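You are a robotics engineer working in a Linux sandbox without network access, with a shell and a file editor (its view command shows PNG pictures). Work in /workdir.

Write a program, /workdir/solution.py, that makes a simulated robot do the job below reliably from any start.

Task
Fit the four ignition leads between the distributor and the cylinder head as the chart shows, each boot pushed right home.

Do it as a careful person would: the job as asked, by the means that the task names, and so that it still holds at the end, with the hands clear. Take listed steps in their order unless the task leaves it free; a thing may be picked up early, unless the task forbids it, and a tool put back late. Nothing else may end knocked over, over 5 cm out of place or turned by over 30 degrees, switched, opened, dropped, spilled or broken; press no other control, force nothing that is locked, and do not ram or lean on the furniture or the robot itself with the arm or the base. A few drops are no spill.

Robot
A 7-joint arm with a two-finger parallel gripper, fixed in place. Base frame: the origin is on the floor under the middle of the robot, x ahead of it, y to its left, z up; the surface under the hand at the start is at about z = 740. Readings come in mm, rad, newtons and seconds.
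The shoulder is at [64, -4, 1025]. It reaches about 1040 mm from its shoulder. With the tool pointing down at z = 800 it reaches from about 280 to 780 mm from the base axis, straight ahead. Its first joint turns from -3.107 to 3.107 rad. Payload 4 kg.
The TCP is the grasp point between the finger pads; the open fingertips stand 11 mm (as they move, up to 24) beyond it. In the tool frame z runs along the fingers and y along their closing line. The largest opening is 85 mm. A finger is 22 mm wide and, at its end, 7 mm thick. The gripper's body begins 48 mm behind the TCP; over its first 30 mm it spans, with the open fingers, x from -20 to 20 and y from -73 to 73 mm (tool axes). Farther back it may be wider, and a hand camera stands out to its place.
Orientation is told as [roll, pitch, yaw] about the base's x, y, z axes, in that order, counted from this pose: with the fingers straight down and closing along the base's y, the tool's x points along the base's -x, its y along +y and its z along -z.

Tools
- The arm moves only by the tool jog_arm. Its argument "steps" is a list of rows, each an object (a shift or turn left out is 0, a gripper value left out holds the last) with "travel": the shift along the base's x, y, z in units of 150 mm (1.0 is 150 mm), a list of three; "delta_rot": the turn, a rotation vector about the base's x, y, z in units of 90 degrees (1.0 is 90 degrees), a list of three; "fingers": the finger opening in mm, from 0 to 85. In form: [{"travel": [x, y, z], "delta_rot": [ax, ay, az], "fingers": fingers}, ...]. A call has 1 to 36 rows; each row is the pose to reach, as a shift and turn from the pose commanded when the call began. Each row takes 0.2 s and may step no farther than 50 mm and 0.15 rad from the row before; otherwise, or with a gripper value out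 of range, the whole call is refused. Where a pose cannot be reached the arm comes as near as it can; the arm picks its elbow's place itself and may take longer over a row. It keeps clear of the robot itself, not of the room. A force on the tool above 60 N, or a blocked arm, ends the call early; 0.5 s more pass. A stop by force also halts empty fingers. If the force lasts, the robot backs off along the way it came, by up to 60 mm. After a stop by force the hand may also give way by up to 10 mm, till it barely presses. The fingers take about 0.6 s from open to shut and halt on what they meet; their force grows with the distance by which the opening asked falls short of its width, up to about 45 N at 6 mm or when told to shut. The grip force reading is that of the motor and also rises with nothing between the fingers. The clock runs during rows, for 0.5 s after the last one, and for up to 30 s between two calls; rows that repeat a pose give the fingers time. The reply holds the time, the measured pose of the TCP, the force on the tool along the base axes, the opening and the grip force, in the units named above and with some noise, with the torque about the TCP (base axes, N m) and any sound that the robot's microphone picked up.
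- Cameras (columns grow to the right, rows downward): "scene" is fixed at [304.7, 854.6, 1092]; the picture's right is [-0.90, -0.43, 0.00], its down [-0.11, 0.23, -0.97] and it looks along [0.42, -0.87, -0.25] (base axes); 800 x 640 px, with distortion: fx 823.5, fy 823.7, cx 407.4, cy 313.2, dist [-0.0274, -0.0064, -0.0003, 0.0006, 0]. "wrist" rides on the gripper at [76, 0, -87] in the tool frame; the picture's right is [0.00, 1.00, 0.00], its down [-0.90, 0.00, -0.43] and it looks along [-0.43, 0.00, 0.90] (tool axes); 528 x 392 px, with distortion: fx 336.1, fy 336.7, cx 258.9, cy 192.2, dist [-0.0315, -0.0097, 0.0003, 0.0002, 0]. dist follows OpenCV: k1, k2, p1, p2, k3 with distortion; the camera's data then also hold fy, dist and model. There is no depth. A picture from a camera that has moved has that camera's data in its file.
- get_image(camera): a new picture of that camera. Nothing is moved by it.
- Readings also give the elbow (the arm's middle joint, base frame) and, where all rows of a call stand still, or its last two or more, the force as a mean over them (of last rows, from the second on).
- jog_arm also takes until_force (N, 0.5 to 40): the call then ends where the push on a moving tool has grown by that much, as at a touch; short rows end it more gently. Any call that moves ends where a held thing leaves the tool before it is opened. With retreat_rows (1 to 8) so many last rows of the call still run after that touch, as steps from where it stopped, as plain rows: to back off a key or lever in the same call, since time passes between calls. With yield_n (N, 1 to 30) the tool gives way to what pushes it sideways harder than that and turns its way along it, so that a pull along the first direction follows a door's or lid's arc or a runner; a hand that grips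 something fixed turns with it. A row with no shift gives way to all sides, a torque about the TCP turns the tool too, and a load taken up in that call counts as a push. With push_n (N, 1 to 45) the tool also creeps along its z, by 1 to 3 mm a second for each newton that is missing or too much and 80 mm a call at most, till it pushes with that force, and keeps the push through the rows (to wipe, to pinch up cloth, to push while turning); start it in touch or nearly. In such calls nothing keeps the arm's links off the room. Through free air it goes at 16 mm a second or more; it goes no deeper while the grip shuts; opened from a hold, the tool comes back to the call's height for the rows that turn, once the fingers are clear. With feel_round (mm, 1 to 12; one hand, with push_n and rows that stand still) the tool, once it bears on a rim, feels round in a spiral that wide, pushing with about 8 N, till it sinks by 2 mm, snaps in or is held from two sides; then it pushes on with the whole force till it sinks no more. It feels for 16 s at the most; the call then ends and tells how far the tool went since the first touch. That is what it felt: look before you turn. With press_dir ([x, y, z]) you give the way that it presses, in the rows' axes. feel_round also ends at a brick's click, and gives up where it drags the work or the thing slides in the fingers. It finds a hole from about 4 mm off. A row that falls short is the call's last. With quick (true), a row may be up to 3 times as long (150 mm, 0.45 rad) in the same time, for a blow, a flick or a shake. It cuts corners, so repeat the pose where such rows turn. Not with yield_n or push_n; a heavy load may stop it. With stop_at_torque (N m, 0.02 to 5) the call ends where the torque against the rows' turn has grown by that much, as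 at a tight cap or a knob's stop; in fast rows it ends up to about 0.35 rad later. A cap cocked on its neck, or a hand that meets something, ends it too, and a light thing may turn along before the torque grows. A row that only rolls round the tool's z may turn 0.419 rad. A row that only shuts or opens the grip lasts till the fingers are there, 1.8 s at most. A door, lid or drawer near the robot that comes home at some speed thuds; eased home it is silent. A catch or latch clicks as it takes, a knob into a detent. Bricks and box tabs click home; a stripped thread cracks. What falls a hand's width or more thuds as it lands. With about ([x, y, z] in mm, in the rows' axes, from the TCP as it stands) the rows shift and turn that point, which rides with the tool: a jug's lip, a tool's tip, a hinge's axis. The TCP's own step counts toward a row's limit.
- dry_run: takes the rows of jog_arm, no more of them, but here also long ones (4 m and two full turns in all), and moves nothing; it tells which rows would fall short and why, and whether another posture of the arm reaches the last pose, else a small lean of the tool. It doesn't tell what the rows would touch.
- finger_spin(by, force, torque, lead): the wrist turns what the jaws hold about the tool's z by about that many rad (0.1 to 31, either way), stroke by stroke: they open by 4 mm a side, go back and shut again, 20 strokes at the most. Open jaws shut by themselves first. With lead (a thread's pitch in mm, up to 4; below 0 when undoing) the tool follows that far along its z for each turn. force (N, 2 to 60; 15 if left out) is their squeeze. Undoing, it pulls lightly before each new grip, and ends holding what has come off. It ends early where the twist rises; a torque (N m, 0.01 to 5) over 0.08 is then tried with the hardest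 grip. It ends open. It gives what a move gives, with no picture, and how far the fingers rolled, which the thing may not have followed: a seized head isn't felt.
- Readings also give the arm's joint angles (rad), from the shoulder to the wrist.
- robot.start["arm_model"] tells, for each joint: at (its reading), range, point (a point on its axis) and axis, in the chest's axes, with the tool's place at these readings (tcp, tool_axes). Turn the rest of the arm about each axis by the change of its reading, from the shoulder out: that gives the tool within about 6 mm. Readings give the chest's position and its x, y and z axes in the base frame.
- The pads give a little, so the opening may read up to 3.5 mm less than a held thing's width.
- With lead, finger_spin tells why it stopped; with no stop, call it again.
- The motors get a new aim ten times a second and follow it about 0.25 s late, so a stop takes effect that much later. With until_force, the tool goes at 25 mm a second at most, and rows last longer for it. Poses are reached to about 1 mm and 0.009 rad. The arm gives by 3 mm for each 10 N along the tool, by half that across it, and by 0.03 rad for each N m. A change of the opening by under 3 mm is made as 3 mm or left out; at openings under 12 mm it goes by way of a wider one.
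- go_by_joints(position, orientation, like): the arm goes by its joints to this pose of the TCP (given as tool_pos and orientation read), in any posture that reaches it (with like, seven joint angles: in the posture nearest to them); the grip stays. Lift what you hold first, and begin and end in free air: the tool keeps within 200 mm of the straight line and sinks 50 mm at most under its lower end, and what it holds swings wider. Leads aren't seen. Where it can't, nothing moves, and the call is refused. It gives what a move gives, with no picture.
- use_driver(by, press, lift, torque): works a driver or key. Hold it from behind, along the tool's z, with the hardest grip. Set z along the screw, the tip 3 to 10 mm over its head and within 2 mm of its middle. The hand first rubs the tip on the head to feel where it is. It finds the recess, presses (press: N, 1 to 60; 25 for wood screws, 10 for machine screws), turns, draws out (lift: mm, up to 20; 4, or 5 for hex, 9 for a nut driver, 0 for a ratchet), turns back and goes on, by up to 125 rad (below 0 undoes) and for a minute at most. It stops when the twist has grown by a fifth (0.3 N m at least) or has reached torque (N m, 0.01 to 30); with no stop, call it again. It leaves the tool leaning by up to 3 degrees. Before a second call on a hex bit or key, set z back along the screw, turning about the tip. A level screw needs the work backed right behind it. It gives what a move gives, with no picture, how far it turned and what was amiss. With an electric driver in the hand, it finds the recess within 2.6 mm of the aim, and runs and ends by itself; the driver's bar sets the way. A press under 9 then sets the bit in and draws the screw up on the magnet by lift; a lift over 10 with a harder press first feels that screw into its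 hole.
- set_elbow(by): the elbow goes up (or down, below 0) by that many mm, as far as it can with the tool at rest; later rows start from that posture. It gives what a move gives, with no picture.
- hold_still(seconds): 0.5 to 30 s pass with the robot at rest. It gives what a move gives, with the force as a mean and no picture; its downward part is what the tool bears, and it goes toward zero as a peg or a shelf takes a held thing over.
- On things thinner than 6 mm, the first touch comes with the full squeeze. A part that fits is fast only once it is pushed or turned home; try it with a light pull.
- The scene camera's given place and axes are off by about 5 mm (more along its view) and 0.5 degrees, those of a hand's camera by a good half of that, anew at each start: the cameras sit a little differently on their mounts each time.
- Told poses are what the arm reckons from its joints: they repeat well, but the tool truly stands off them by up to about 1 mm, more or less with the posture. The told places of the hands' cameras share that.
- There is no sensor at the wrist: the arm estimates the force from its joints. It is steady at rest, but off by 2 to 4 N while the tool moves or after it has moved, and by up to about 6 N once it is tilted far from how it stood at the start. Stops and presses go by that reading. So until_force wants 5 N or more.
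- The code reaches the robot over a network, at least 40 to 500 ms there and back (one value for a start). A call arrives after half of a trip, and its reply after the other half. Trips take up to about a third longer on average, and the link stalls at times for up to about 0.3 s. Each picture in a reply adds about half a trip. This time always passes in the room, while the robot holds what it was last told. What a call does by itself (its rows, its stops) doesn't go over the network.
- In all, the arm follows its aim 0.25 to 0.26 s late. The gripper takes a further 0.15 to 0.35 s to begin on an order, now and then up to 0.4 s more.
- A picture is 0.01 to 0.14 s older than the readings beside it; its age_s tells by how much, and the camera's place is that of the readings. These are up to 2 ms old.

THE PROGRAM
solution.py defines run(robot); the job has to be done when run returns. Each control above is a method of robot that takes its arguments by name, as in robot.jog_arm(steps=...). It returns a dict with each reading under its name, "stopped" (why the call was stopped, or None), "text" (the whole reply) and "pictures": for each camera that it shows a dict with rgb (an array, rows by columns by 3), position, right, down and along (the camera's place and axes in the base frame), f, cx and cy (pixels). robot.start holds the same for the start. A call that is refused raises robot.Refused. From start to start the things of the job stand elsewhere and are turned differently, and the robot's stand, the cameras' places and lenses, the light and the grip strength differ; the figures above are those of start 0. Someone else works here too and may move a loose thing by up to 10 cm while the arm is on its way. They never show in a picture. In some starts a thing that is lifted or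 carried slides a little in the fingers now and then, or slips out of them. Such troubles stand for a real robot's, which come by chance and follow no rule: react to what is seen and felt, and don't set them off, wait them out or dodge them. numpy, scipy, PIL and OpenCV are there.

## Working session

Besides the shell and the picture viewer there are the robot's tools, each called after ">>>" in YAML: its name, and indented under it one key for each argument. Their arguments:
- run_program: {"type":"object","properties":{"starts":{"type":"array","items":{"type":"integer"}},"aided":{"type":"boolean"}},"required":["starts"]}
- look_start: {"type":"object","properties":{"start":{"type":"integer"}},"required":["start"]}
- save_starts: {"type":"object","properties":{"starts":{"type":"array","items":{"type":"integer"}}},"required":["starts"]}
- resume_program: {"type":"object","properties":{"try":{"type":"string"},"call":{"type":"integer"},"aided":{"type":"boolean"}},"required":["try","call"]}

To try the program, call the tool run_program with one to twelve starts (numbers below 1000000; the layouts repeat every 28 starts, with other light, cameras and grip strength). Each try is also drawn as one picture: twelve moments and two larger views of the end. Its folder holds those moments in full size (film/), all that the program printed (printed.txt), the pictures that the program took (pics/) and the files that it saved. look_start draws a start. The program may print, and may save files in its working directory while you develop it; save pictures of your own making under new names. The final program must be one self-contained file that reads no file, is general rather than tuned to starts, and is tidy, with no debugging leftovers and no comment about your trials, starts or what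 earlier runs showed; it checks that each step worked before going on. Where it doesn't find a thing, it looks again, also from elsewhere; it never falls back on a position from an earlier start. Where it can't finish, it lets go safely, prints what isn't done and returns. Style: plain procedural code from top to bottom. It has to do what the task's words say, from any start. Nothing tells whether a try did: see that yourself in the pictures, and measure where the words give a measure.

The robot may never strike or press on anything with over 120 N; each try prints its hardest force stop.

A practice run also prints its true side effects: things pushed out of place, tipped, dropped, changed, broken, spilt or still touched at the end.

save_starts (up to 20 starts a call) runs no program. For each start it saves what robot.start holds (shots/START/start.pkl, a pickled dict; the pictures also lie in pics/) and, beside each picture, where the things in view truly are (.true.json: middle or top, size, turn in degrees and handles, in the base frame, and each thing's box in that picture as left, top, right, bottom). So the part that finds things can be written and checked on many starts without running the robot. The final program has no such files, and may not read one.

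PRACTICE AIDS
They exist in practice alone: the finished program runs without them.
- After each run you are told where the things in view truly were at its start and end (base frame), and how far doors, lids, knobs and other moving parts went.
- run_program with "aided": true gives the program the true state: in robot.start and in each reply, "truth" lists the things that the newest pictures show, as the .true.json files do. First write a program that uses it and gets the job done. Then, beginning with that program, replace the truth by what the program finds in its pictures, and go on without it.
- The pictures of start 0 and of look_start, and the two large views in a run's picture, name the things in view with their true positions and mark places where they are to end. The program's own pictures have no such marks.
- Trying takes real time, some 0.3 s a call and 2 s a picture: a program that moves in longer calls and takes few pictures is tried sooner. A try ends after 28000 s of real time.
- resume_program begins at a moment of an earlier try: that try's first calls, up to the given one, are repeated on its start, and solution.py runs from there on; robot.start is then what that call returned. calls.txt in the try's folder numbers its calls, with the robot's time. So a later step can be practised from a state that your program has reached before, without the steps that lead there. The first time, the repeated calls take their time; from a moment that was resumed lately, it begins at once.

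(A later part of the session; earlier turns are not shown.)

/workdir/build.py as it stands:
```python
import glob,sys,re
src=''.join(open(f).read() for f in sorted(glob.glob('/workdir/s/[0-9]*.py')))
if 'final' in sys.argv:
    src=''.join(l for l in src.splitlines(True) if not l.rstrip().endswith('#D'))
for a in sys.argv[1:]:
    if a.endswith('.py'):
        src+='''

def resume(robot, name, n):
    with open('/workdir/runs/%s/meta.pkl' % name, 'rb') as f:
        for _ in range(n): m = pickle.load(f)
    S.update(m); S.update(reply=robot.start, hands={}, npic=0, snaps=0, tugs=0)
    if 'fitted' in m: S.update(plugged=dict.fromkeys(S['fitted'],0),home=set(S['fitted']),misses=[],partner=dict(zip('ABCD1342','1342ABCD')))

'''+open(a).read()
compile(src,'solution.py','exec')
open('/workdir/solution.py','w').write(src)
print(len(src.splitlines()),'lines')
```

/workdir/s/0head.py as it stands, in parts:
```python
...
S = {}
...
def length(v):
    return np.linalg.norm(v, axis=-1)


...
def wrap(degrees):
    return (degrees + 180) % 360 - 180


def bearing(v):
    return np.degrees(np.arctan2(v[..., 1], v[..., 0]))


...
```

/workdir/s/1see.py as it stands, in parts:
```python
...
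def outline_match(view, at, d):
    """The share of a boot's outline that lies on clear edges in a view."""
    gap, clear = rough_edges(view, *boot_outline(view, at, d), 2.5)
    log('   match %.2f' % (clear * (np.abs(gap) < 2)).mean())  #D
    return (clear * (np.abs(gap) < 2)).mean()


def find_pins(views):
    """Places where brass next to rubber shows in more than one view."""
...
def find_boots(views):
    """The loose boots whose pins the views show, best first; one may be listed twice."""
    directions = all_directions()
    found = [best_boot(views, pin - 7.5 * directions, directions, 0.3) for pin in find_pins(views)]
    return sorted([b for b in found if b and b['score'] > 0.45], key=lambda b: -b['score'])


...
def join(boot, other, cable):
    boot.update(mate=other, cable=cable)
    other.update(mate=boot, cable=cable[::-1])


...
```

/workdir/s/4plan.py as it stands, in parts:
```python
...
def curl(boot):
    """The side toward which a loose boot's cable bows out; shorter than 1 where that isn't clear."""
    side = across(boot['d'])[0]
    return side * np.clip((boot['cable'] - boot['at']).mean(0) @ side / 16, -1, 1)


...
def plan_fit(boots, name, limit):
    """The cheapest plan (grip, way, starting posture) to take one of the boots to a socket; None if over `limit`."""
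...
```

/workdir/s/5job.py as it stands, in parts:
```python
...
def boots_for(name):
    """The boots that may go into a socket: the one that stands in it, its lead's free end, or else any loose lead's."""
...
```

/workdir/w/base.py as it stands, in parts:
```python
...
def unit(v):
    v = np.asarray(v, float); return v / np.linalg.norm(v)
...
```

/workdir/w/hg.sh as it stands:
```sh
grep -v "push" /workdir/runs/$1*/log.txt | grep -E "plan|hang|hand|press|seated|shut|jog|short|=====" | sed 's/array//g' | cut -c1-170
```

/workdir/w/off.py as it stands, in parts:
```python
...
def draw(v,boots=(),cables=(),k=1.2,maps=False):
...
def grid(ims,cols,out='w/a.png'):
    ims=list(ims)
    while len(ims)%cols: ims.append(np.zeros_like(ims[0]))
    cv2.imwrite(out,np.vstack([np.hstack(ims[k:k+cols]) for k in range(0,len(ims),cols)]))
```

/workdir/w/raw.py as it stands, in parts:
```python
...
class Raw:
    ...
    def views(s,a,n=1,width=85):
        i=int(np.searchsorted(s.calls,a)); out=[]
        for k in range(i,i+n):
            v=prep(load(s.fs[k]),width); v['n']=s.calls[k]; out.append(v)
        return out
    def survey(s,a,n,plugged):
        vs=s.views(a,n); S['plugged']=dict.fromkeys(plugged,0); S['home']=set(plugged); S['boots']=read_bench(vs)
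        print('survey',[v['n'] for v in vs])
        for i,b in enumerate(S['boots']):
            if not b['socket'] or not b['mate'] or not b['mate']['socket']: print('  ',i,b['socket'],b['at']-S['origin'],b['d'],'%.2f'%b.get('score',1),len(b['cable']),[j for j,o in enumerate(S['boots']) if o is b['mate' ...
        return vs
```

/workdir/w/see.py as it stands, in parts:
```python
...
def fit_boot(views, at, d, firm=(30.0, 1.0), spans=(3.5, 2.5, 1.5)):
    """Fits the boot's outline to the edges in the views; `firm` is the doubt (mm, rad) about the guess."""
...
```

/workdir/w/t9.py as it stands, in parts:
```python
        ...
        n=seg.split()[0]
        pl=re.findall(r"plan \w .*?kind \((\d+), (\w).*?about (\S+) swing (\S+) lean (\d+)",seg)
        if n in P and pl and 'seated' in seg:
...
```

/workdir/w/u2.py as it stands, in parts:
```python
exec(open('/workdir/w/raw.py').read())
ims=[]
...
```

```bash
cd /workdir && sh w/hg.sh 049 | grep -vE "hand|shut" | sed 's/  */ /g' | cut -c1-150
```

```text
 22 1310.9 plan C 3576 13 ('kind (55, False, 11.0) w 28 grip 0.37 static 0.50 carry 0.00 strain 0.37 about -65 swing [ 621. -116. 740.] lean 225', ([5
 32 1339.9 plan C 4729 6 ('kind (55, False, 11.0) w 28 grip 0.32 static 0.46 carry 0.00 strain 0.07 about -60 swing [ 621. -116. 740.] lean 225', ([56
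 46 1367.9 jog: None pop [-2.2 -0.6 0.6]
 49 1370.8 hang [-22.95 -43.8 112.5 ] [(([-28., -28., 99.]), 1)]
 53 1377.6 hang [-16.25 -46. 181.2 ] [(([ 74., -25., 52.]), 11), (([-21., -31., 167.]), 1)]
 57 1387.3 hang [ -0.75 -49.8 326.2 ] [(([104., 13., 220.]), 25), (([ -6., -35., 312.]), 0)]
 61 1393.8 hang [-40.95 -95.5 326.3 ] [(([ 67., -152., 220.]), 25), (([-31., -84., 313.]), 1)]
 65 1399.3 hang [ -37.75 -107.2 289.4 ] [(([ 31., -218., 150.]), 18), (([-29., -90., 282.]), 30)]
 69 1409.0 hang [ -38.55 -107.7 143.8 ] [(([ 36., -219., 27.]), 14), (([-30., -90., 137.]), 30)]
 73 1415.4 hang [-35.45 -49.5 119.9 ] [(([ 35., -209., 23.]), 38), (([-27., -33., 112.]), 29)]
 77 1420.5 hang [-38.75 -38.8 104. ] [(([-28., -27., 91.]), 0)]
 94 1443.4 jog: None snap [-1.6 -0.9 21. ]
100 1453.8 press C home [2. 1.4 1.3]
107 1467.4 seated C home -0.5
125 1500.6 ===== 4 0
125 1500.6 plan 4 659 5 ('kind (45, False, 11.0) w 28 grip 0.00 static 0.82 carry 0.07 strain 0.04 about -19 swing 29.0 lean 255', ([667.89, -57.2 , 7
133 1517.2 plan 4 762 5 ('kind (35, False, 11.0) w 28 grip 0.07 static 0.52 carry 0.07 strain 0.36 about -6 swing 29.0 lean 270', ([668.05, -57.38, 75
162 1567.5 jog: None snap [-0.7 1.1 24.4]
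169 1579.3 press 4 home [3.4 1.1 1.6]
176 1592.1 seated 4 home -0.25
```

```bash
cd /workdir && python3 build.py final && python3 w/lint.py && cp solution.py solution_final_v4.py && cp -r s s_bak8; awk 'length>120' solution.py | wc -l; diff solution.py solution_final_v3.py | grep -c '^[<>]'
```

```text
1607 lines
unused top {'run'}
['arm', 'boots', 'hands', 'home', 'misses', 'mount', 'origin', 'partner', 'plugged', 'reply', 'snaps', 'sockets', 'tugs', 'yaw']
0
39
```

>>> run_program:
  starts: [298,384,275,276,277,278,279,280,281,282,283,284]

```text
start 298: the program ran to its end; ended at 1204 s after 609 calls; force stops 0; side effects: none; picture: runs/050_start298/film.png
truly, at the start (base frame, mm): ignition lead middle [609.0, 50.0, 753.0]; ignition lead boot middle [471.0, 74.0, 747.0], turned 72.0 degrees; ignition lead boot middle [713.0, -22.0, 747.0], turned 62.0 degrees; ignition lead middle [533.0, 220.0, 744.0]; ignition lead boot middle [410.0, 167.0, 747.0], turned 103.0 degrees; ignition lead boot middle [667.0, 227.0, 747.0], turned 103.0 degrees; ignition lead middle [585.0, -320.0, 744.0]; ignition lead boot middle [451.0, -311.0, 747.0], turned 97.0 degrees; ignition lead boot middle [713.0, -281.0, 747.0], turned 97.0 degrees; ignition lead middle [577.0, -398.0, 744.0]; ignition lead boot middle [444.0, -422.0, 747.0], turned 111.0 degrees; ignition lead boot middle [691.0, -329.0, 747.0], turned 111.0 degrees
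truly, at the end (base frame, mm): ignition lead middle [553.0, -154.0, 874.0]; ignition lead boot middle [624.0, -192.0, 815.0], turned 19.0 degrees; ignition lead boot middle [467.0, -118.0, 809.0], turned -113.0 degrees; ignition lead middle [596.0, -35.0, 866.0]; ignition lead boot middle [624.0, 12.0, 815.0], turned -124.0 degrees; ignition lead boot middle [523.0, -62.0, 809.0], turned -53.0 degrees; ignition lead middle [592.0, -98.0, 873.0]; ignition lead boot middle [523.0, -118.0, 809.0], turned 53.0 degrees; ignition lead boot middle [624.0, -124.0, 815.0], turned -155.0 degrees; ignition lead middle [550.0, -41.0, 873.0]; ignition lead boot middle [624.0, -56.0, 815.0], turned 175.0 degrees; ignition lead boot middle [467.0, -62.0, 809.0], turned 99.0 degrees
Lead A-1 is fitted.
Lead B-3 is fitted.
Lead C-4 is fitted.
Lead D-2 is fitted.

start 384: the program ran to its end; ended at 1364 s after 663 calls; force stops 0; side effects: none; picture: runs/050_start384/film.png
truly, at the start (base frame, mm): ignition lead middle [683.0, 235.0, 755.0]; ignition lead boot middle [539.0, 221.0, 747.0], turned 89.0 degrees; ignition lead boot middle [808.0, 214.0, 748.0], turned 76.0 degrees; ignition lead middle [648.0, 402.0, 744.0]; ignition lead boot middle [519.0, 366.0, 747.0], turned 95.0 degrees; ignition lead boot middle [782.0, 390.0, 747.0], turned 95.0 degrees; ignition lead middle [658.0, -68.0, 744.0]; ignition lead boot middle [534.0, -17.0, 747.0], turned 78.0 degrees; ignition lead boot middle [792.0, -71.0, 747.0], turned 78.0 degrees; ignition lead middle [731.0, -234.0, 744.0]; ignition lead boot middle [596.0, -240.0, 747.0], turned 103.0 degrees; ignition lead boot middle [853.0, -179.0, 747.0], turned 103.0 degrees
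truly, at the end (base frame, mm): ignition lead middle [640.0, 36.0, 871.0]; ignition lead boot middle [724.0, 8.0, 815.0], turned 75.0 degrees; ignition lead boot middle [567.0, 82.0, 809.0], turned -144.0 degrees; ignition lead middle [693.0, 161.0, 879.0]; ignition lead boot middle [724.0, 212.0, 815.0], turned -119.0 degrees; ignition lead boot middle [623.0, 138.0, 809.0], turned -53.0 degrees; ignition lead middle [640.0, 124.0, 869.0]; ignition lead boot middle [567.0, 138.0, 809.0], turned -22.0 degrees; ignition lead boot middle [724.0, 144.0, 815.0], turned -112.0 degrees; ignition lead middle [690.0, 102.0, 876.0]; ignition lead boot middle [623.0, 82.0, 809.0], turned 69.0 degrees; ignition lead boot middle [724.0, 76.0, 815.0], turned -125.0 degrees
Lead A-1 is fitted.
Lead B-3 is fitted.
Lead C-4 is fitted.
Lead D-2 is fitted.

start 275: the program ran to its end; ended at 1176 s after 584 calls; force stops 0; side effects: none; picture: runs/050_start275/film.png
truly, at the start (base frame, mm): ignition lead middle [587.0, 172.0, 744.0]; ignition lead boot middle [462.0, 127.0, 747.0], turned 100.0 degrees; ignition lead boot middle [722.0, 171.0, 747.0], turned 100.0 degrees; ignition lead middle [573.0, 239.0, 744.0]; ignition lead boot middle [453.0, 181.0, 747.0], turned 105.0 degrees; ignition lead boot middle [707.0, 251.0, 747.0], turned 105.0 degrees; ignition lead middle [619.0, -233.0, 744.0]; ignition lead boot middle [507.0, -160.0, 747.0], turned 69.0 degrees; ignition lead boot middle [750.0, -258.0, 747.0], turned 69.0 degrees; ignition lead middle [662.0, -314.0, 744.0]; ignition lead boot middle [533.0, -267.0, 747.0], turned 83.0 degrees; ignition lead boot middle [798.0, -329.0, 747.0], turned 69.0 degrees
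truly, at the end (base frame, mm): ignition lead middle [603.0, 41.0, 877.0]; ignition lead boot middle [573.0, -12.0, 809.0], turned 82.0 degrees; ignition lead boot middle [674.0, 62.0, 815.0], turned 136.0 degrees; ignition lead middle [606.0, -92.0, 869.0]; ignition lead boot middle [674.0, -142.0, 815.0], turned 25.0 degrees; ignition lead boot middle [517.0, -68.0, 809.0], turned -126.0 degrees; ignition lead middle [589.0, -29.0, 872.0]; ignition lead boot middle [517.0, -12.0, 809.0], turned -52.0 degrees; ignition lead boot middle [674.0, -6.0, 815.0], turned -84.0 degrees; ignition lead middle [641.0, -49.0, 874.0]; ignition lead boot middle [573.0, -68.0, 809.0], turned 53.0 degrees; ignition lead boot middle [674.0, -74.0, 815.0], turned -141.0 degrees
Lead A-1 is fitted.
Lead B-3 is fitted.
Lead C-4 is fitted.
Lead D-2 is fitted.

start 276: the program ran to its end; ended at 1158 s after 583 calls; force stops 0; side effects: none; picture: runs/050_start276/film.png
truly, at the start (base frame, mm): ignition lead middle [592.0, 207.0, 744.0]; ignition lead boot middle [465.0, 166.0, 747.0], turned 98.0 degrees; ignition lead boot middle [727.0, 202.0, 747.0], turned 98.0 degrees; ignition lead middle [539.0, 346.0, 744.0]; ignition lead boot middle [410.0, 310.0, 747.0], turned 95.0 degrees; ignition lead boot middle [673.0, 334.0, 747.0], turned 95.0 degrees; ignition lead middle [591.0, -193.0, 744.0]; ignition lead boot middle [458.0, -172.0, 747.0], turned 91.0 degrees; ignition lead boot middle [722.0, -165.0, 747.0], turned 91.0 degrees; ignition lead middle [624.0, -305.0, 744.0]; ignition lead boot middle [490.0, -308.0, 747.0], turned 102.0 degrees; ignition lead boot middle [748.0, -254.0, 747.0], turned 102.0 degrees
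truly, at the end (base frame, mm): ignition lead middle [598.0, 65.0, 867.0]; ignition lead boot middle [624.0, 112.0, 815.0], turned -107.0 degrees; ignition lead boot middle [523.0, 38.0, 809.0], turned -68.0 degrees; ignition lead middle [555.0, -40.0, 870.0]; ignition lead boot middle [624.0, -92.0, 815.0], turned 39.0 degrees; ignition lead boot middle [467.0, -18.0, 809.0], turned -112.0 degrees; ignition lead middle [550.0, 59.0, 873.0]; ignition lead boot middle [624.0, 44.0, 815.0], turned 161.0 degrees; ignition lead boot middle [467.0, 38.0, 809.0], turned 98.0 degrees; ignition lead middle [590.0, 3.0, 875.0]; ignition lead boot middle [523.0, -18.0, 809.0], turned 68.0 degrees; ignition lead boot middle [624.0, -24.0, 815.0], turned -165.0 degrees
Lead A-1 is fitted.
Lead B-3 is fitted.
Lead C-4 is fitted.
Lead D-2 is fitted.

start 277: the program ran to its end; ended at 1390 s after 740 calls; force stops 0; side effects: none; picture: runs/050_start277/film.png
truly, at the start (base frame, mm): ignition lead middle [516.0, 187.0, 744.0]; ignition lead boot middle [401.0, 119.0, 747.0], turned 110.0 degrees; ignition lead boot middle [649.0, 211.0, 747.0], turned 110.0 degrees; ignition lead middle [569.0, 330.0, 744.0]; ignition lead boot middle [436.0, 319.0, 747.0], turned 84.0 degrees; ignition lead boot middle [698.0, 293.0, 747.0], turned 84.0 degrees; ignition lead middle [597.0, -175.0, 749.0]; ignition lead boot middle [463.0, -199.0, 748.0], turned 111.0 degrees; ignition lead boot middle [711.0, -108.0, 748.0], turned 108.0 degrees; ignition lead middle [608.0, -331.0, 744.0]; ignition lead boot middle [474.0, -315.0, 747.0], turned 94.0 degrees; ignition lead boot middle [737.0, -297.0, 747.0], turned 94.0 degrees
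truly, at the end (base frame, mm): ignition lead middle [552.0, 90.0, 876.0]; ignition lead boot middle [523.0, 38.0, 809.0], turned 83.0 degrees; ignition lead boot middle [624.0, 112.0, 815.0], turned 154.0 degrees; ignition lead middle [592.0, -2.0, 878.0]; ignition lead boot middle [624.0, -24.0, 815.0], turned 48.0 degrees; ignition lead boot middle [523.0, -18.0, 809.0], turned -126.0 degrees; ignition lead middle [540.0, 17.0, 874.0]; ignition lead boot middle [467.0, 38.0, 809.0], turned -51.0 degrees; ignition lead boot middle [624.0, 44.0, 815.0], turned -75.0 degrees; ignition lead middle [533.0, -68.0, 861.0]; ignition lead boot middle [624.0, -92.0, 815.0], turned -138.0 degrees; ignition lead boot middle [467.0, -18.0, 809.0], turned -7.0 degrees
Lead A-1 is fitted.
Lead B-3 is fitted.
Lead C-4 is fitted.
Lead D-2 is fitted.

start 278: the program ran to its end; ended at 993 s after 586 calls; force stops 0; side effects: none; picture: runs/050_start278/film.png
truly, at the start (base frame, mm): ignition lead middle [601.0, 193.0, 744.0]; ignition lead boot middle [470.0, 166.0, 747.0], turned 92.0 degrees; ignition lead boot middle [734.0, 173.0, 747.0], turned 92.0 degrees; ignition lead middle [627.0, 295.0, 744.0]; ignition lead boot middle [495.0, 318.0, 747.0], turned 70.0 degrees; ignition lead boot middle [742.0, 226.0, 747.0], turned 70.0 degrees; ignition lead middle [635.0, -238.0, 744.0]; ignition lead boot middle [514.0, -180.0, 747.0], turned 75.0 degrees; ignition lead boot middle [769.0, -249.0, 747.0], turned 75.0 degrees; ignition lead middle [594.0, -384.0, 744.0]; ignition lead boot middle [461.0, -404.0, 747.0], turned 109.0 degrees; ignition lead boot middle [710.0, -317.0, 747.0], turned 109.0 degrees
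truly, at the end (base frame, mm): ignition lead middle [648.0, 15.0, 867.0]; ignition lead boot middle [674.0, 62.0, 815.0], turned -107.0 degrees; ignition lead boot middle [573.0, -12.0, 809.0], turned -67.0 degrees; ignition lead middle [606.0, -92.0, 869.0]; ignition lead boot middle [674.0, -142.0, 815.0], turned 24.0 degrees; ignition lead boot middle [517.0, -68.0, 809.0], turned -126.0 degrees; ignition lead middle [600.0, 9.0, 873.0]; ignition lead boot middle [674.0, -6.0, 815.0], turned 161.0 degrees; ignition lead boot middle [517.0, -12.0, 809.0], turned 98.0 degrees; ignition lead middle [640.0, -48.0, 875.0]; ignition lead boot middle [573.0, -68.0, 809.0], turned 54.0 degrees; ignition lead boot middle [674.0, -74.0, 815.0], turned -138.0 degrees
Lead A-1 is fitted.
Lead B-3 is fitted.
Lead C-4 is fitted.
Lead D-2 is fitted.

start 279: the program ran to its end; ended at 1108 s after 606 calls; force stops 0; side effects: none; picture: runs/050_start279/film.png
truly, at the start (base frame, mm): ignition lead middle [641.0, 93.0, 744.0]; ignition lead boot middle [526.0, 24.0, 747.0], turned 110.0 degrees; ignition lead boot middle [773.0, 117.0, 747.0], turned 110.0 degrees; ignition lead middle [638.0, 199.0, 744.0]; ignition lead boot middle [511.0, 156.0, 747.0], turned 98.0 degrees; ignition lead boot middle [772.0, 194.0, 747.0], turned 98.0 degrees; ignition lead middle [655.0, -319.0, 744.0]; ignition lead boot middle [520.0, -310.0, 747.0], turned 97.0 degrees; ignition lead boot middle [782.0, -277.0, 747.0], turned 97.0 degrees; ignition lead middle [663.0, -426.0, 744.0]; ignition lead boot middle [537.0, -380.0, 747.0], turned 81.0 degrees; ignition lead boot middle [797.0, -422.0, 747.0], turned 81.0 degrees
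truly, at the end (base frame, mm): ignition lead middle [653.0, -8.0, 877.0]; ignition lead boot middle [623.0, -62.0, 809.0], turned 82.0 degrees; ignition lead boot middle [724.0, 12.0, 815.0], turned 139.0 degrees; ignition lead middle [652.0, -153.0, 869.0]; ignition lead boot middle [724.0, -192.0, 815.0], turned 14.0 degrees; ignition lead boot middle [567.0, -118.0, 809.0], turned -142.0 degrees; ignition lead middle [639.0, -79.0, 872.0]; ignition lead boot middle [567.0, -62.0, 809.0], turned -52.0 degrees; ignition lead boot middle [724.0, -56.0, 815.0], turned -78.0 degrees; ignition lead middle [676.0, -122.0, 869.0]; ignition lead boot middle [622.0, -118.0, 809.0], turned 38.0 degrees; ignition lead boot middle [724.0, -124.0, 815.0], turned -117.0 degrees
Lead A-1 is fitted.
Lead B-3 is fitted.
Lead C-4 is fitted.
Lead D-2 is fitted.

start 280: the program ran to its end; ended at 1126 s after 593 calls; force stops 0; side effects: none; picture: runs/050_start280/film.png
truly, at the start (base frame, mm): ignition lead middle [672.0, 276.0, 744.0]; ignition lead boot middle [544.0, 239.0, 747.0], turned 96.0 degrees; ignition lead boot middle [807.0, 265.0, 747.0], turned 96.0 degrees; ignition lead middle [631.0, 374.0, 744.0]; ignition lead boot middle [518.0, 302.0, 747.0], turned 112.0 degrees; ignition lead boot middle [762.0, 402.0, 747.0], turned 112.0 degrees; ignition lead middle [616.0, -157.0, 746.0]; ignition lead boot middle [548.0, -33.0, 747.0], turned 48.0 degrees; ignition lead boot middle [705.0, -267.0, 753.0], turned 40.0 degrees; ignition lead middle [650.0, -266.0, 744.0]; ignition lead boot middle [524.0, -219.0, 747.0], turned 80.0 degrees; ignition lead boot middle [784.0, -263.0, 747.0], turned 81.0 degrees
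truly, at the end (base frame, mm): ignition lead middle [697.0, 116.0, 869.0]; ignition lead boot middle [724.0, 162.0, 815.0], turned -90.0 degrees; ignition lead boot middle [623.0, 88.0, 809.0], turned -53.0 degrees; ignition lead middle [638.0, -16.0, 869.0]; ignition lead boot middle [724.0, -42.0, 815.0], turned 48.0 degrees; ignition lead boot middle [567.0, 32.0, 809.0], turned 173.0 degrees; ignition lead middle [655.0, 109.0, 876.0]; ignition lead boot middle [724.0, 94.0, 815.0], turned 124.0 degrees; ignition lead boot middle [567.0, 88.0, 809.0], turned 98.0 degrees; ignition lead middle [692.0, 52.0, 874.0]; ignition lead boot middle [623.0, 32.0, 809.0], turned 54.0 degrees; ignition lead boot middle [724.0, 26.0, 815.0], turned -154.0 degrees
Lead A-1 is fitted.
Lead B-3 is fitted.
Lead C-4 is fitted.
Lead D-2 is fitted.

start 281: the program ran to its end; ended at 1094 s after 597 calls; force stops 0; side effects: none; picture: runs/050_start281/film.png
truly, at the start (base frame, mm): ignition lead middle [643.0, 136.0, 749.0]; ignition lead boot middle [507.0, 155.0, 748.0], turned 71.0 degrees; ignition lead middle [640.0, 313.0, 744.0]; ignition lead boot middle [508.0, 337.0, 747.0], turned 69.0 degrees; ignition lead boot middle [755.0, 243.0, 747.0], turned 69.0 degrees; ignition lead middle [618.0, -241.0, 744.0]; ignition lead boot middle [488.0, -205.0, 747.0], turned 85.0 degrees; ignition lead boot middle [751.0, -227.0, 747.0], turned 85.0 degrees; ignition lead middle [638.0, -366.0, 744.0]; ignition lead boot middle [507.0, -396.0, 747.0], turned 114.0 degrees; ignition lead boot middle [749.0, -290.0, 747.0], turned 114.0 degrees
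truly, at the end (base frame, mm): ignition lead middle [601.0, -100.0, 870.0]; ignition lead boot middle [674.0, -142.0, 815.0], turned 24.0 degrees; ignition lead boot middle [517.0, -68.0, 809.0], turned -124.0 degrees; ignition lead middle [648.0, 14.0, 863.0]; ignition lead boot middle [674.0, 62.0, 815.0], turned -103.0 degrees; ignition lead boot middle [573.0, -12.0, 809.0], turned -38.0 degrees; ignition lead middle [600.0, 11.0, 872.0]; ignition lead boot middle [674.0, -6.0, 815.0], turned 162.0 degrees; ignition lead boot middle [517.0, -12.0, 809.0], turned 98.0 degrees; ignition lead middle [641.0, -48.0, 875.0]; ignition lead boot middle [573.0, -68.0, 809.0], turned 53.0 degrees; ignition lead boot middle [674.0, -74.0, 815.0], turned -138.0 degrees
Lead A-1 is fitted.
Lead B-3 is fitted.
Lead C-4 is fitted.
Lead D-2 is fitted.

start 282: the program ran to its end; ended at 1146 s after 580 calls; force stops 0; side effects: none; picture: runs/050_start282/film.png
truly, at the start (base frame, mm): ignition lead middle [647.0, 172.0, 747.0]; ignition lead boot middle [513.0, 170.0, 748.0], turned 72.0 degrees; ignition lead boot middle [775.0, 127.0, 747.0], turned 80.0 degrees; ignition lead middle [637.0, 185.0, 744.0]; ignition lead boot middle [523.0, 116.0, 747.0], turned 111.0 degrees; ignition lead boot middle [770.0, 210.0, 747.0], turned 111.0 degrees; ignition lead middle [650.0, -214.0, 744.0]; ignition lead boot middle [510.0, -217.0, 747.0], turned 102.0 degrees; ignition lead boot middle [768.0, -160.0, 747.0], turned 103.0 degrees; ignition lead middle [647.0, -338.0, 744.0]; ignition lead boot middle [513.0, -357.0, 747.0], turned 108.0 degrees; ignition lead boot middle [764.0, -273.0, 747.0], turned 108.0 degrees
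truly, at the end (base frame, mm): ignition lead middle [602.0, 40.0, 876.0]; ignition lead boot middle [573.0, -12.0, 809.0], turned 83.0 degrees; ignition lead boot middle [674.0, 62.0, 815.0], turned 158.0 degrees; ignition lead middle [606.0, -92.0, 869.0]; ignition lead boot middle [674.0, -142.0, 815.0], turned 24.0 degrees; ignition lead boot middle [517.0, -68.0, 809.0], turned -126.0 degrees; ignition lead middle [586.0, -30.0, 871.0]; ignition lead boot middle [517.0, -12.0, 809.0], turned -52.0 degrees; ignition lead boot middle [674.0, -6.0, 815.0], turned -80.0 degrees; ignition lead middle [641.0, -50.0, 874.0]; ignition lead boot middle [573.0, -68.0, 809.0], turned 53.0 degrees; ignition lead boot middle [674.0, -74.0, 815.0], turned -138.0 degrees
Lead A-1 is fitted.
Lead B-3 is fitted.
Lead C-4 is fitted.
Lead D-2 is fitted.

start 283: the program ran to its end; ended at 1245 s after 624 calls; force stops 0; side effects: none; picture: runs/050_start283/film.png
truly, at the start (base frame, mm): ignition lead middle [633.0, 202.0, 755.0]; ignition lead boot middle [492.0, 193.0, 747.0], turned 84.0 degrees; ignition lead boot middle [758.0, 168.0, 748.0], turned 80.0 degrees; ignition lead middle [655.0, 364.0, 744.0]; ignition lead boot middle [524.0, 334.0, 747.0], turned 93.0 degrees; ignition lead boot middle [788.0, 346.0, 747.0], turned 93.0 degrees; ignition lead middle [654.0, -178.0, 744.0]; ignition lead boot middle [520.0, -171.0, 747.0], turned 98.0 degrees; ignition lead boot middle [781.0, -136.0, 747.0], turned 98.0 degrees; ignition lead middle [619.0, -266.0, 744.0]; ignition lead boot middle [485.0, -281.0, 747.0], turned 107.0 degrees; ignition lead boot middle [737.0, -203.0, 747.0], turned 107.0 degrees
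truly, at the end (base frame, mm): ignition lead middle [604.0, -3.0, 872.0]; ignition lead boot middle [674.0, -43.0, 815.0], turned 38.0 degrees; ignition lead boot middle [517.0, 32.0, 809.0], turned -98.0 degrees; ignition lead middle [648.0, 115.0, 866.0]; ignition lead boot middle [674.0, 162.0, 815.0], turned -91.0 degrees; ignition lead boot middle [573.0, 88.0, 809.0], turned -53.0 degrees; ignition lead middle [640.0, 54.0, 875.0]; ignition lead boot middle [573.0, 32.0, 809.0], turned 69.0 degrees; ignition lead boot middle [674.0, 26.0, 815.0], turned -162.0 degrees; ignition lead middle [599.0, 109.0, 873.0]; ignition lead boot middle [674.0, 94.0, 815.0], turned 172.0 degrees; ignition lead boot middle [517.0, 88.0, 809.0], turned 98.0 degrees
Lead A-1 is fitted.
Lead B-3 is fitted.
Lead C-4 is fitted.
Lead D-2 is fitted.

start 284: the program ran to its end; ended at 1223 s after 640 calls; force stops 0; side effects: none; picture: runs/050_start284/film.png
truly, at the start (base frame, mm): ignition lead middle [677.0, 111.0, 750.0]; ignition lead boot middle [545.0, 77.0, 748.0], turned 95.0 degrees; ignition lead boot middle [809.0, 103.0, 748.0], turned 96.0 degrees; ignition lead middle [628.0, 270.0, 744.0]; ignition lead boot middle [505.0, 217.0, 747.0], turned 103.0 degrees; ignition lead boot middle [762.0, 276.0, 747.0], turned 103.0 degrees; ignition lead middle [640.0, -245.0, 744.0]; ignition lead boot middle [508.0, -219.0, 747.0], turned 89.0 degrees; ignition lead middle [704.0, -381.0, 744.0]; ignition lead boot middle [570.0, -365.0, 747.0], turned 93.0 degrees; ignition lead boot middle [834.0, -349.0, 747.0], turned 93.0 degrees
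truly, at the end (base frame, mm): ignition lead middle [642.0, -105.0, 868.0]; ignition lead boot middle [724.0, -142.0, 815.0], turned 19.0 degrees; ignition lead boot middle [567.0, -68.0, 809.0], turned -140.0 degrees; ignition lead middle [698.0, 15.0, 867.0]; ignition lead boot middle [724.0, 62.0, 815.0], turned -86.0 degrees; ignition lead boot middle [623.0, -12.0, 809.0], turned -53.0 degrees; ignition lead middle [690.0, -49.0, 877.0]; ignition lead boot middle [623.0, -68.0, 809.0], turned 53.0 degrees; ignition lead boot middle [724.0, -74.0, 815.0], turned -129.0 degrees; ignition lead middle [650.0, 9.0, 873.0]; ignition lead boot middle [724.0, -6.0, 815.0], turned 160.0 degrees; ignition lead boot middle [567.0, -12.0, 809.0], turned 98.0 degrees
Lead A-1 is fitted.
Lead B-3 is fitted.
Lead C-4 is fitted.
Lead D-2 is fitted.
```

```bash
cd /workdir && cat > w/cs.py <<'E'
import sys,glob,re
ab={'jog_arm':'j','get_image':'I','hold_still':'h','go_by_joints':'G','dry_run':'d'}
for d in sorted(glob.glob('/workdir/runs/%s*'%sys.argv[1])):
    s=''.join(ab.get(l.split()[3],'?') for l in open(d+'/calls.txt'))
    s=s.replace('hI',',')
    s=re.sub(r'(G+,){4,}',lambda m:' V%d '%m[0].count(','),s)
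    s=re.sub('G+','G',s)
    s=re.sub('j{4,}',lambda m:str(len(m[0])),s).replace('jGj,jjj,','P').replace(',jjGj','.')
    print(d.split('start')[1],s)
E
python3 w/cs.py 050
```

```text
275  V15 Pjj,20. V7 Pj,23. V9 Pjj,18. V7 Pj,22. V9 Pjj,22. V7 Pj,23. V9 Pjjj,20. V7 Pj,23. V7 G
276  V15 Pjj,17. V7 Pj,22. V9 Pjj,20.j, V6 Pj,19. V9 Pjj,20. V7 Pj,24. V9 Pjjj,7,7,18. V7 Pj,21. V7 G
277  V15 Pjj,17. V7 Pj,24. V9 Pjj,20. V7 Pj,22. V9 Pjjj,21. V7 Pj,21. V9 Pjjj,17. V34 P6,18. V7 Pj,22. V7 G
278  V15 Pjj,21. V7 Pj,21. V9 Pjj,19. V7 Pj,23. V9 Pjj,26. V7 Pj,24. V9 Pjjj,17. V7 Pj,24. V7 G
279  V15 Pjj,20. V7 Pj,10,9,31. V9 Pjj,21. V7 Pj,23. V9 Pjj,20. V7 Pj,23. V9 Pjjj,22. V7 Pj,25. V7 G
280  V15 Pjj,23. V7 Pj,27. V9 Pjj,21. V7 Pj,25. V9 Pjj,23.j, V6 Pj,24. V9 Pjjj,20. V7 Pj,27. V7 G
281  V15 Pjj,22. V7 Pj,23. V9 Pjj,19. V7 Pj,24. V9 Pjj,22. V7 Pj,23. V9 Pjjj,21. V7 Pj,24. V7 G
282  V15 Pjj,19. V7 Pj,24. V9 Pjj,19. V7 Pj,21. V7 GjG,G,Pjj,20. V7 Pj,25. V9 Pjjj,19. V7 Pj,26. V7 G
283  V15 Pjj,20. V7 Pj,22. V9 Pjj,8,21. V7 Pj,24. V9 Pjj,20. V7 Pj,23. V7 jG8. V9 Pjjj,19. V7 Pj,24. V7 G
284  V15 Pjj,10,21. V7 Pj,23. V9 Pjj,22. V7 Pj,24. V9 Pjj,23. V7 Pj,24. V7 jG8. V9 Pjjj,20. V7 Pj,23. V7 G
298  V15 Pjj,20. V7 Pj,21. V9 Pjj,19. V7 Pj,21. V9 Pjj,21. V7 Pj,21. V7 jG8. V9 Pjjj,20. V7 Pj,21. V7 G
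384  V15 Pjj,21. V7 Pj,23. V9 Pjj,9,9,27. V7 Pj,33. V9 Pjj,22. V7 Pj,23. V7 jG8. V9 Pjjj,23. V7 Pj,24. V7 G
```

View /workdir/runs/050_start277/film.png

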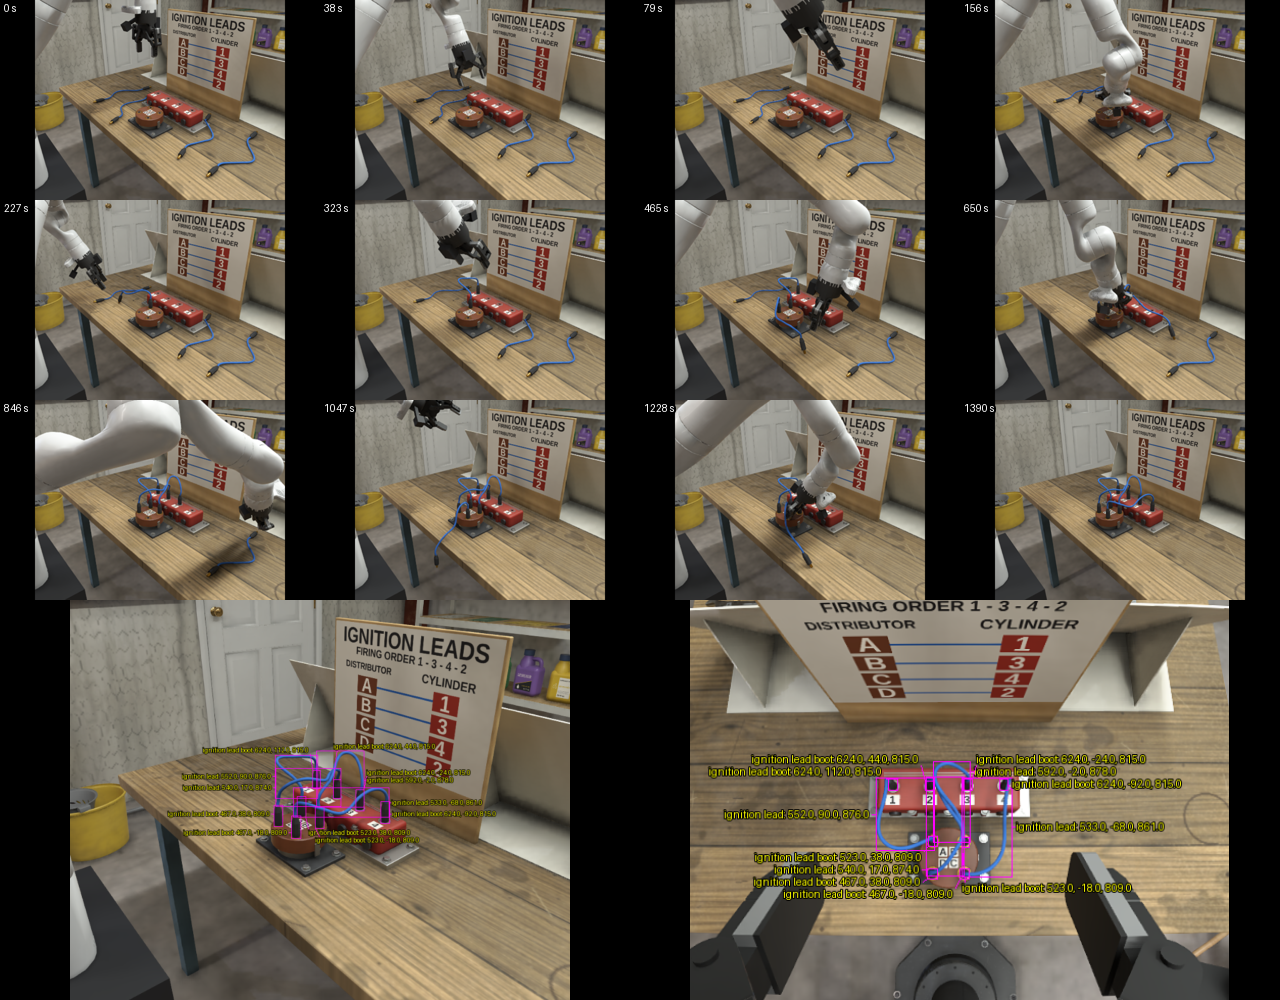

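>>> save_starts:
  starts: [298,384,275,276,277,278,279,280,281,282,283,284]

```text
shots/298: start.pkl, pics/000_scene.true.json, pics/000_wrist.true.json
shots/384: start.pkl, pics/000_scene.true.json, pics/000_wrist.true.json
shots/275: start.pkl, pics/000_scene.true.json, pics/000_wrist.true.json
shots/276: start.pkl, pics/000_scene.true.json, pics/000_wrist.true.json
shots/277: start.pkl, pics/000_scene.true.json, pics/000_wrist.true.json
shots/278: start.pkl, pics/000_scene.true.json, pics/000_wrist.true.json
shots/279: start.pkl, pics/000_scene.true.json, pics/000_wrist.true.json
shots/280: start.pkl, pics/000_scene.true.json, pics/000_wrist.true.json
shots/281: start.pkl, pics/000_scene.true.json, pics/000_wrist.true.json
shots/282: start.pkl, pics/000_scene.true.json, pics/000_wrist.true.json
shots/283: start.pkl, pics/000_scene.true.json, pics/000_wrist.true.json
shots/284: start.pkl, pics/000_scene.true.json, pics/000_wrist.true.json
```

```bash
cd /workdir && cat > w/u3.py <<'E'
# for each lead: planned landing vs where the free end was seen
import re
exec(open('/workdir/w/raw.py').read())
def log(*a): pass
import io,contextlib
name=os.path.basename(sys.argv[1]); r=Raw(name)
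ab={'jog_arm':'j','get_image':'I','hold_still':'h','go_by_joints':'G','dry_run':'d'}
s=''.join(ab.get(l.split()[3],'?') for l in open(r.dir+'/calls.txt'))
ends=[m.end() for m in re.finditer('j{12,}hIjjGj',s)]
order='A1D2B3C4'; out=name.split('start')[1]
for k in range(0,8,2):
    a=order[k]
    with contextlib.redirect_stdout(io.StringIO()):
        seg=s[:ends[k]]; last=[m.start()+1 for m in re.finditer('I',seg[:seg.rindex('jhIjjjhI')])]
        r.survey(last[-9],7,order[:k]); p=plan_fit(boots_for(a),a,10)
        r.survey(ends[k],5,order[:k+1]); bs=boots_for(order[k+1]); q=plan_fit(bs,order[k+1],14)
    out+=' | %s'%a
    if p:
        sp=np.array([float(x) for x in re.search(r'swing \[(.*?)\]',p['info'])[1].split()]); ab_=float(re.search(r'about (\S+)',p['info'])[1])
        out+=' lean %s droop %.0f spot %.0f'%(p['info'].split()[-1],wrap(p['droop']+ab_),bearing(sp-S['sockets'][a]))
    if bs: out+=' got %.0f r%.0f'%(bearing(bs[0]['at']-S['sockets'][a]),length((bs[0]['at']-S['sockets'][a])[:2]))
    out+=' c%s'%(q and round(q['cost'],1))
print(out)
E
nproc; ls -d runs/050* | OMP_NUM_THREADS=1 xargs -P 4 -n 1 python3 w/u3.py 2>&1 | cut -c1-250
```

```text
2
276 | A lean 285 droop 52 spot 70 got 59 r202 c0.1 | D lean 75 droop -52 spot -75 got -77 r206 c2.0 | B lean 225 droop -8 spot -60 got -69 r213 c1.0 | C lean 225 droop -9 spot -60 got -52 r217 c0.3
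277 | A lean 240 droop 113 spot 95 got 96 r205 c0.2 | D lean 105 droop -128 spot -105 got -102 r196 c0.9 | B lean 210 droop -23 spot -60 got -64 r216 c1.0 | C lean 285 droop 158 spot -120 got 167 r154 c1.0
275 | A lean 225 droop 98 spot 90 got 97 r206 c0.2 | D lean 105 droop -128 spot -100 got -99 r202 c1.0 | B lean 210 droop -23 spot -60 got -72 r215 c1.3 | C lean 210 droop -23 spot -60 got -65 r215 c0.7
278 | A lean 270 droop 37 spot 60 got 59 r203 c0.1 | D lean 75 droop -52 spot -75 got -76 r206 c2.2 | B lean 195 droop -38 spot -60 got -72 r219 c1.3 | C lean 210 droop -23 spot -60 got -66 r217 c0.8
280 | A lean 285 droop 52 spot 70 got 74 r206 c0.9 | D lean 75 droop -52 spot -75 got -89 r193 c2.1 | B lean 210 droop -23 spot -60 got -72 r217 c1.7 | C lean 150 droop -83 spot -80 got -84 r213 c0.9
279 | A lean 240 droop 113 spot 95 got 96 r208 c0.5 | D lean 105 droop -128 spot -100 got -100 r200 c2.2 | B lean 195 droop -38 spot -60 got -71 r218 c2.9 | C lean 195 droop -38 spot -60 got -69 r219 c1.3
281 | A lean 300 droop 67 spot 90 got 91 r203 c0.2 | D lean 75 droop -52 spot -75 got -76 r204 c2.0 | B lean 210 droop -23 spot -60 got -71 r219 c1.3 | C lean 210 droop -23 spot -60 got -71 r225 c0.8
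282 | A lean 240 droop 113 spot 100 got 102 r209 c0.2 | D lean 105 droop -128 spot -100 got -99 r198 c1.0 | B lean 210 droop -23 spot -60 got -72 r217 c1.3 | C lean 210 droop -23 spot -60 got -65 r219 c0.8
283 | A lean 285 droop 52 spot 70 got 70 r204 c0.6 | D lean 75 droop -52 spot -75 got -80 r203 c2.2 | B lean 225 droop -9 spot -60 got -68 r216 c1.0 | C lean 225 droop -8 spot -60 got -64 r234 c0.6
284 | A lean 285 droop 52 spot 70 got 75 r204 c0.6 | D lean 75 droop -52 spot -75 got -77 r206 c3.6 | B lean 210 droop -23 spot -60 got -72 r219 c2.1 | C lean 195 droop -38 spot -60 got -67 r210 c1.2
298 | A lean 285 droop 52 spot 70 got 68 r208 c0.1 | D lean 75 droop -51 spot -75 got -77 r204 c2.1 | B lean 210 droop -23 spot -60 got -71 r217 c1.0 | C lean 210 droop -23 spot -60 got -71 r233 c0.6
384 | A lean 285 droop 52 spot 70 got 72 r205 c1.2 | D lean 135 droop -98 spot -90 got -90 r210 c2.1 | B lean 225 droop -8 spot -60 got -68 r212 c1.7 | C lean 300 droop 165 spot -120 got -54 r211 c0.6
```

```bash
cd /workdir && cat > w/u4.py <<'E'
import re
exec(open('/workdir/w/raw.py').read())
r=Raw('050_start277')
ab={'jog_arm':'j','get_image':'I','hold_still':'h','go_by_joints':'G','dry_run':'d'}
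s=''.join(ab.get(l.split()[3],'?') for l in open(r.dir+'/calls.txt'))
ends=[m.end() for m in re.finditer('j{12,}hIjjGj',s)]
r.survey(ends[5],7,'A1D2B3')
for b in boots_for('C'):
    print(curl(b)); plan_fit([b],'C',14)
if len(sys.argv)<2:
    vs=r.survey(ends[6],5,'A1D2B3C'); b=boots_for('4')[0]; plan_fit([b],'4',14)
    m=r.views(vs[-1]['n']+1,2); at,d=fit_boot(m,b['at'],b['d'],(6.,.3)); print(at-b['at'],[outline_match(v,at,d) for v in m])
    grid([draw(v,[dict(at=at,d=d)],k=.9) for v in m],2)
E
python3 w/u4.py 2>&1 | cut -c1-200
```

```text
survey [422, 425, 428, 431, 434, 437, 440]
   6 None [ 257.11 -306.44    6.74] [ 0.99  0.06 -0.12] 0.84 52 [7]
   7 None [ -34.14 -324.54   11.59] [-0.99 -0.04  0.11] 0.45 52 [6]
[ 0.06 -1.    0.  ]
plan C 157 17 ('kind (25, False, 5.8) w 28 grip 0.50 static 4.94 carry 0.00 strain 0.66 about -79 swing [ 364. -195.  740.] lean 285', array([ 751.99, -296.3 ,  746.74]), array([-1.13,  1.11, -0.76,  
[ 0.04 -1.   -0.  ]
plan C 74 4 ('kind (65, False, 5.8) w 28 grip 1.00 static 2.64 carry 0.00 strain 0.26 about 43 swing [ 569. -195.  740.] lean 225', array([ 460.73, -314.4 ,  751.59]), array([-0.49,  1.11, -0.06,  0.7
survey [490, 493, 496, 499, 502]
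   6 C [-28.01 -27.99  56.76] [-0. -0. -1.] 1.00 47 [7]
   7 None [-177.93    5.78  -42.62] [-0.23  0.73 -0.64] 0.21 47 [6]
plan 4 503 6 ('kind (25, False, 11.0) w 28 grip 0.10 static 0.81 carry 0.07 strain 0.16 about 97 swing 167.0 lean 285', array([316.95,  15.92, 697.38]), array([-1.37,  0.99, -0.46,  2.3 , -0.45,  0.59
   match 0.09
   match 0.10
[-0.81 -2.16  2.97] [np.float32(0.09043158), np.float32(0.101180166)]
```

View /workdir/w/a.png

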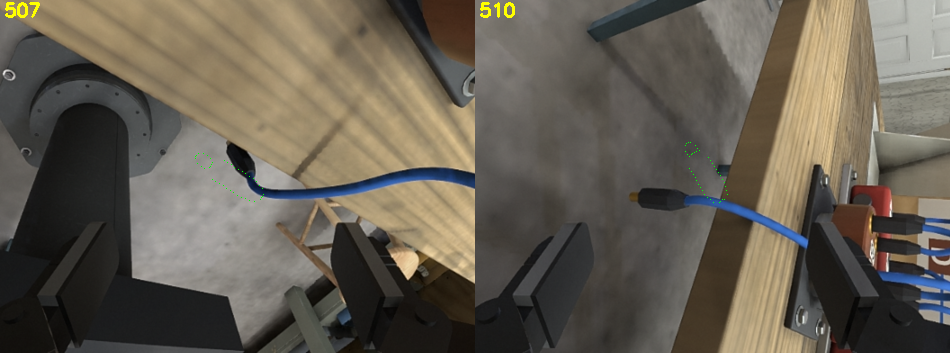

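```bash
cd /workdir && cat >> w/u4.py <<'E'
print('---'); r.survey(ends[5],7,'A1D2B3'); plan_fit(boots_for('C'),'C',6); plan_fit(boots_for('C'),'C',10)
seg=s[:ends[6]]; last=[m.start()+1 for m in re.finditer('I',seg[:seg.rindex('jhIjjjhI')])]; print(last[-9:])
r.survey(last[-9],7,'A1D2B3'); plan_fit(boots_for('C'),'C',6)
for a in (503,):
    m=r.views(a,2); print([(b['at']-S['origin'],b['d'],b['score']) for b in find_boots(m)], len(find_pins(m)))
print(S['origin'],S['mount'])
E
python3 w/u4.py x 2>&1 | cut -c1-170 | sed -n '/---/,$p'; sed -n '/^def fit_boot/,/^def find_pins/p' s/1see.py
```

```text
---
survey [422, 425, 428, 431, 434, 437, 440]
   6 None [ 257.11 -306.44    6.74] [ 0.99  0.06 -0.12] 0.84 52 [7]
   7 None [ -34.14 -324.54   11.59] [-0.99 -0.04  0.11] 0.45 52 [6]
plan C 202 4 ('kind (65, False, 5.8) w 28 grip 1.00 static 2.64 carry 0.00 strain 0.26 about 43 swing [ 569. -195.  740.] lean 225', array([ 460.73, -314.4 ,  751.59]), a
plan C 209 4 ('kind (65, False, 5.8) w 28 grip 1.00 static 2.64 carry 0.00 strain 0.26 about 43 swing [ 569. -195.  740.] lean 225', array([ 460.73, -314.4 ,  751.59]), a
[425, 428, 431, 434, 437, 440, 445, 449, 454]
survey [425, 428, 431, 434, 437, 440, 445]
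   6 None [ 255.98 -306.16    7.98] [0.99 0.09 0.04] 0.78 54 []
plan C 110 22 None
[] 2
[494.88  10.14 740.  ] [ 3.74 -1.27  3.18 -4.99 -4.81  1.6 ]
def fit_boot(views, at, d, doubt=(30.0, 1.0), spans=(3.5, 2.5, 1.5, 1.5)):
    """Fits a boot's outline to the edges in the views; `doubt` (mm, rad) is how far off the guess may be."""
    at0, d0 = at, d
    views = [v for v in views if length(np.cross(d, unit(at - v['position']))) > 0.35 and in_sight(v, at - 15 * d)]
    for span in spans if views else ():
        a, b = across(d)
        rows, gaps, weights = [], [], []
        for v in views:
            P, N, kind = boot_outline(v, at, d)
            gap, clear = rough_edges(v, P, N, kind, span)
            if span < 2:
                gap, sharp = fine_edges(v, P, N)
                clear = clear * sharp
            s = (P - at) @ d
            rows.append(np.column_stack([N, s * (N @ a), s * (N @ b), kind == RUBBER, kind == BRASS]))
            gaps.append(gap)
            weights.append(clear * np.where(kind == BRASS, 0.6, 1) * 200 / max(length(at - v['position']), 150))
        A, y, w = np.concatenate(rows), np.concatenate(gaps), np.concatenate(weights)
        prior = np.diag(1 / np.array([doubt[0]] * 3 + [doubt[1]] * 2 + [0.4, 0.4]))
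        pull = prior @ np.r_[at0 - at, (d0 - d) @ a, (d0 - d) @ b, 0, 0]
        x = np.zeros(7)
        for tolerance in (3.0, 1.0, 0.6, 0.5):
            k = w / np.sqrt(1 + ((A @ x - y) / tolerance) ** 2)
            x = np.linalg.lstsq(np.vstack([A * k[:, None], prior]), np.r_[y * k, pull], rcond=None)[0]
        at, d = at + x[:3], unit(d + x[3] * a + x[4] * b)
    sunk = BENCH_Z + 6.5 - at[2]
    return at + sunk * (0 < sunk < 5) * UP, d


def outline_match(view, at, d):
    """The share of a boot's outline that lies on clear edges in a view."""
    gap, clear = rough_edges(view, *boot_outline(view, at, d), 2.5)
    log('   match %.2f' % (clear * (np.abs(gap) < 2)).mean())  #D
    return (clear * (np.abs(gap) < 2)).mean()


def find_pins(views):
```

```bash
cd /workdir && cat > w/u5.py <<'E'
exec(open('/workdir/w/raw.py').read())
r=Raw('050_start277')
vs=r.views(422,13)
for v in vs[7:]: print(v['n'],v['position']-S['origin'],v['along'])
b=[dict(at=S['origin']+[-34.14,-324.54,11.59],d=unit(np.array([-.99,-.04,.11])))]
grid([draw(v,b,k=.7) for v in [vs[0],vs[1],vs[7],vs[9]]],4)
E
python3 w/u5.py
```

```text
445 [ 245.27 -173.66  172.71] [-0.01 -0.64 -0.77]
449 [ 196.9  -388.33  198.52] [ 0.21  0.37 -0.91]
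454 [ 191.26 -315.27  153.35] [ 0.49  0.04 -0.87]
459 [ 202.35 -313.88  134.65] [ 0.48  0.04 -0.88]
464 [   0.06 -151.33  132.23] [-0.22  0.84 -0.49]
483 [   5.47 -173.6   122.02] [-0.22  0.85 -0.49]
```

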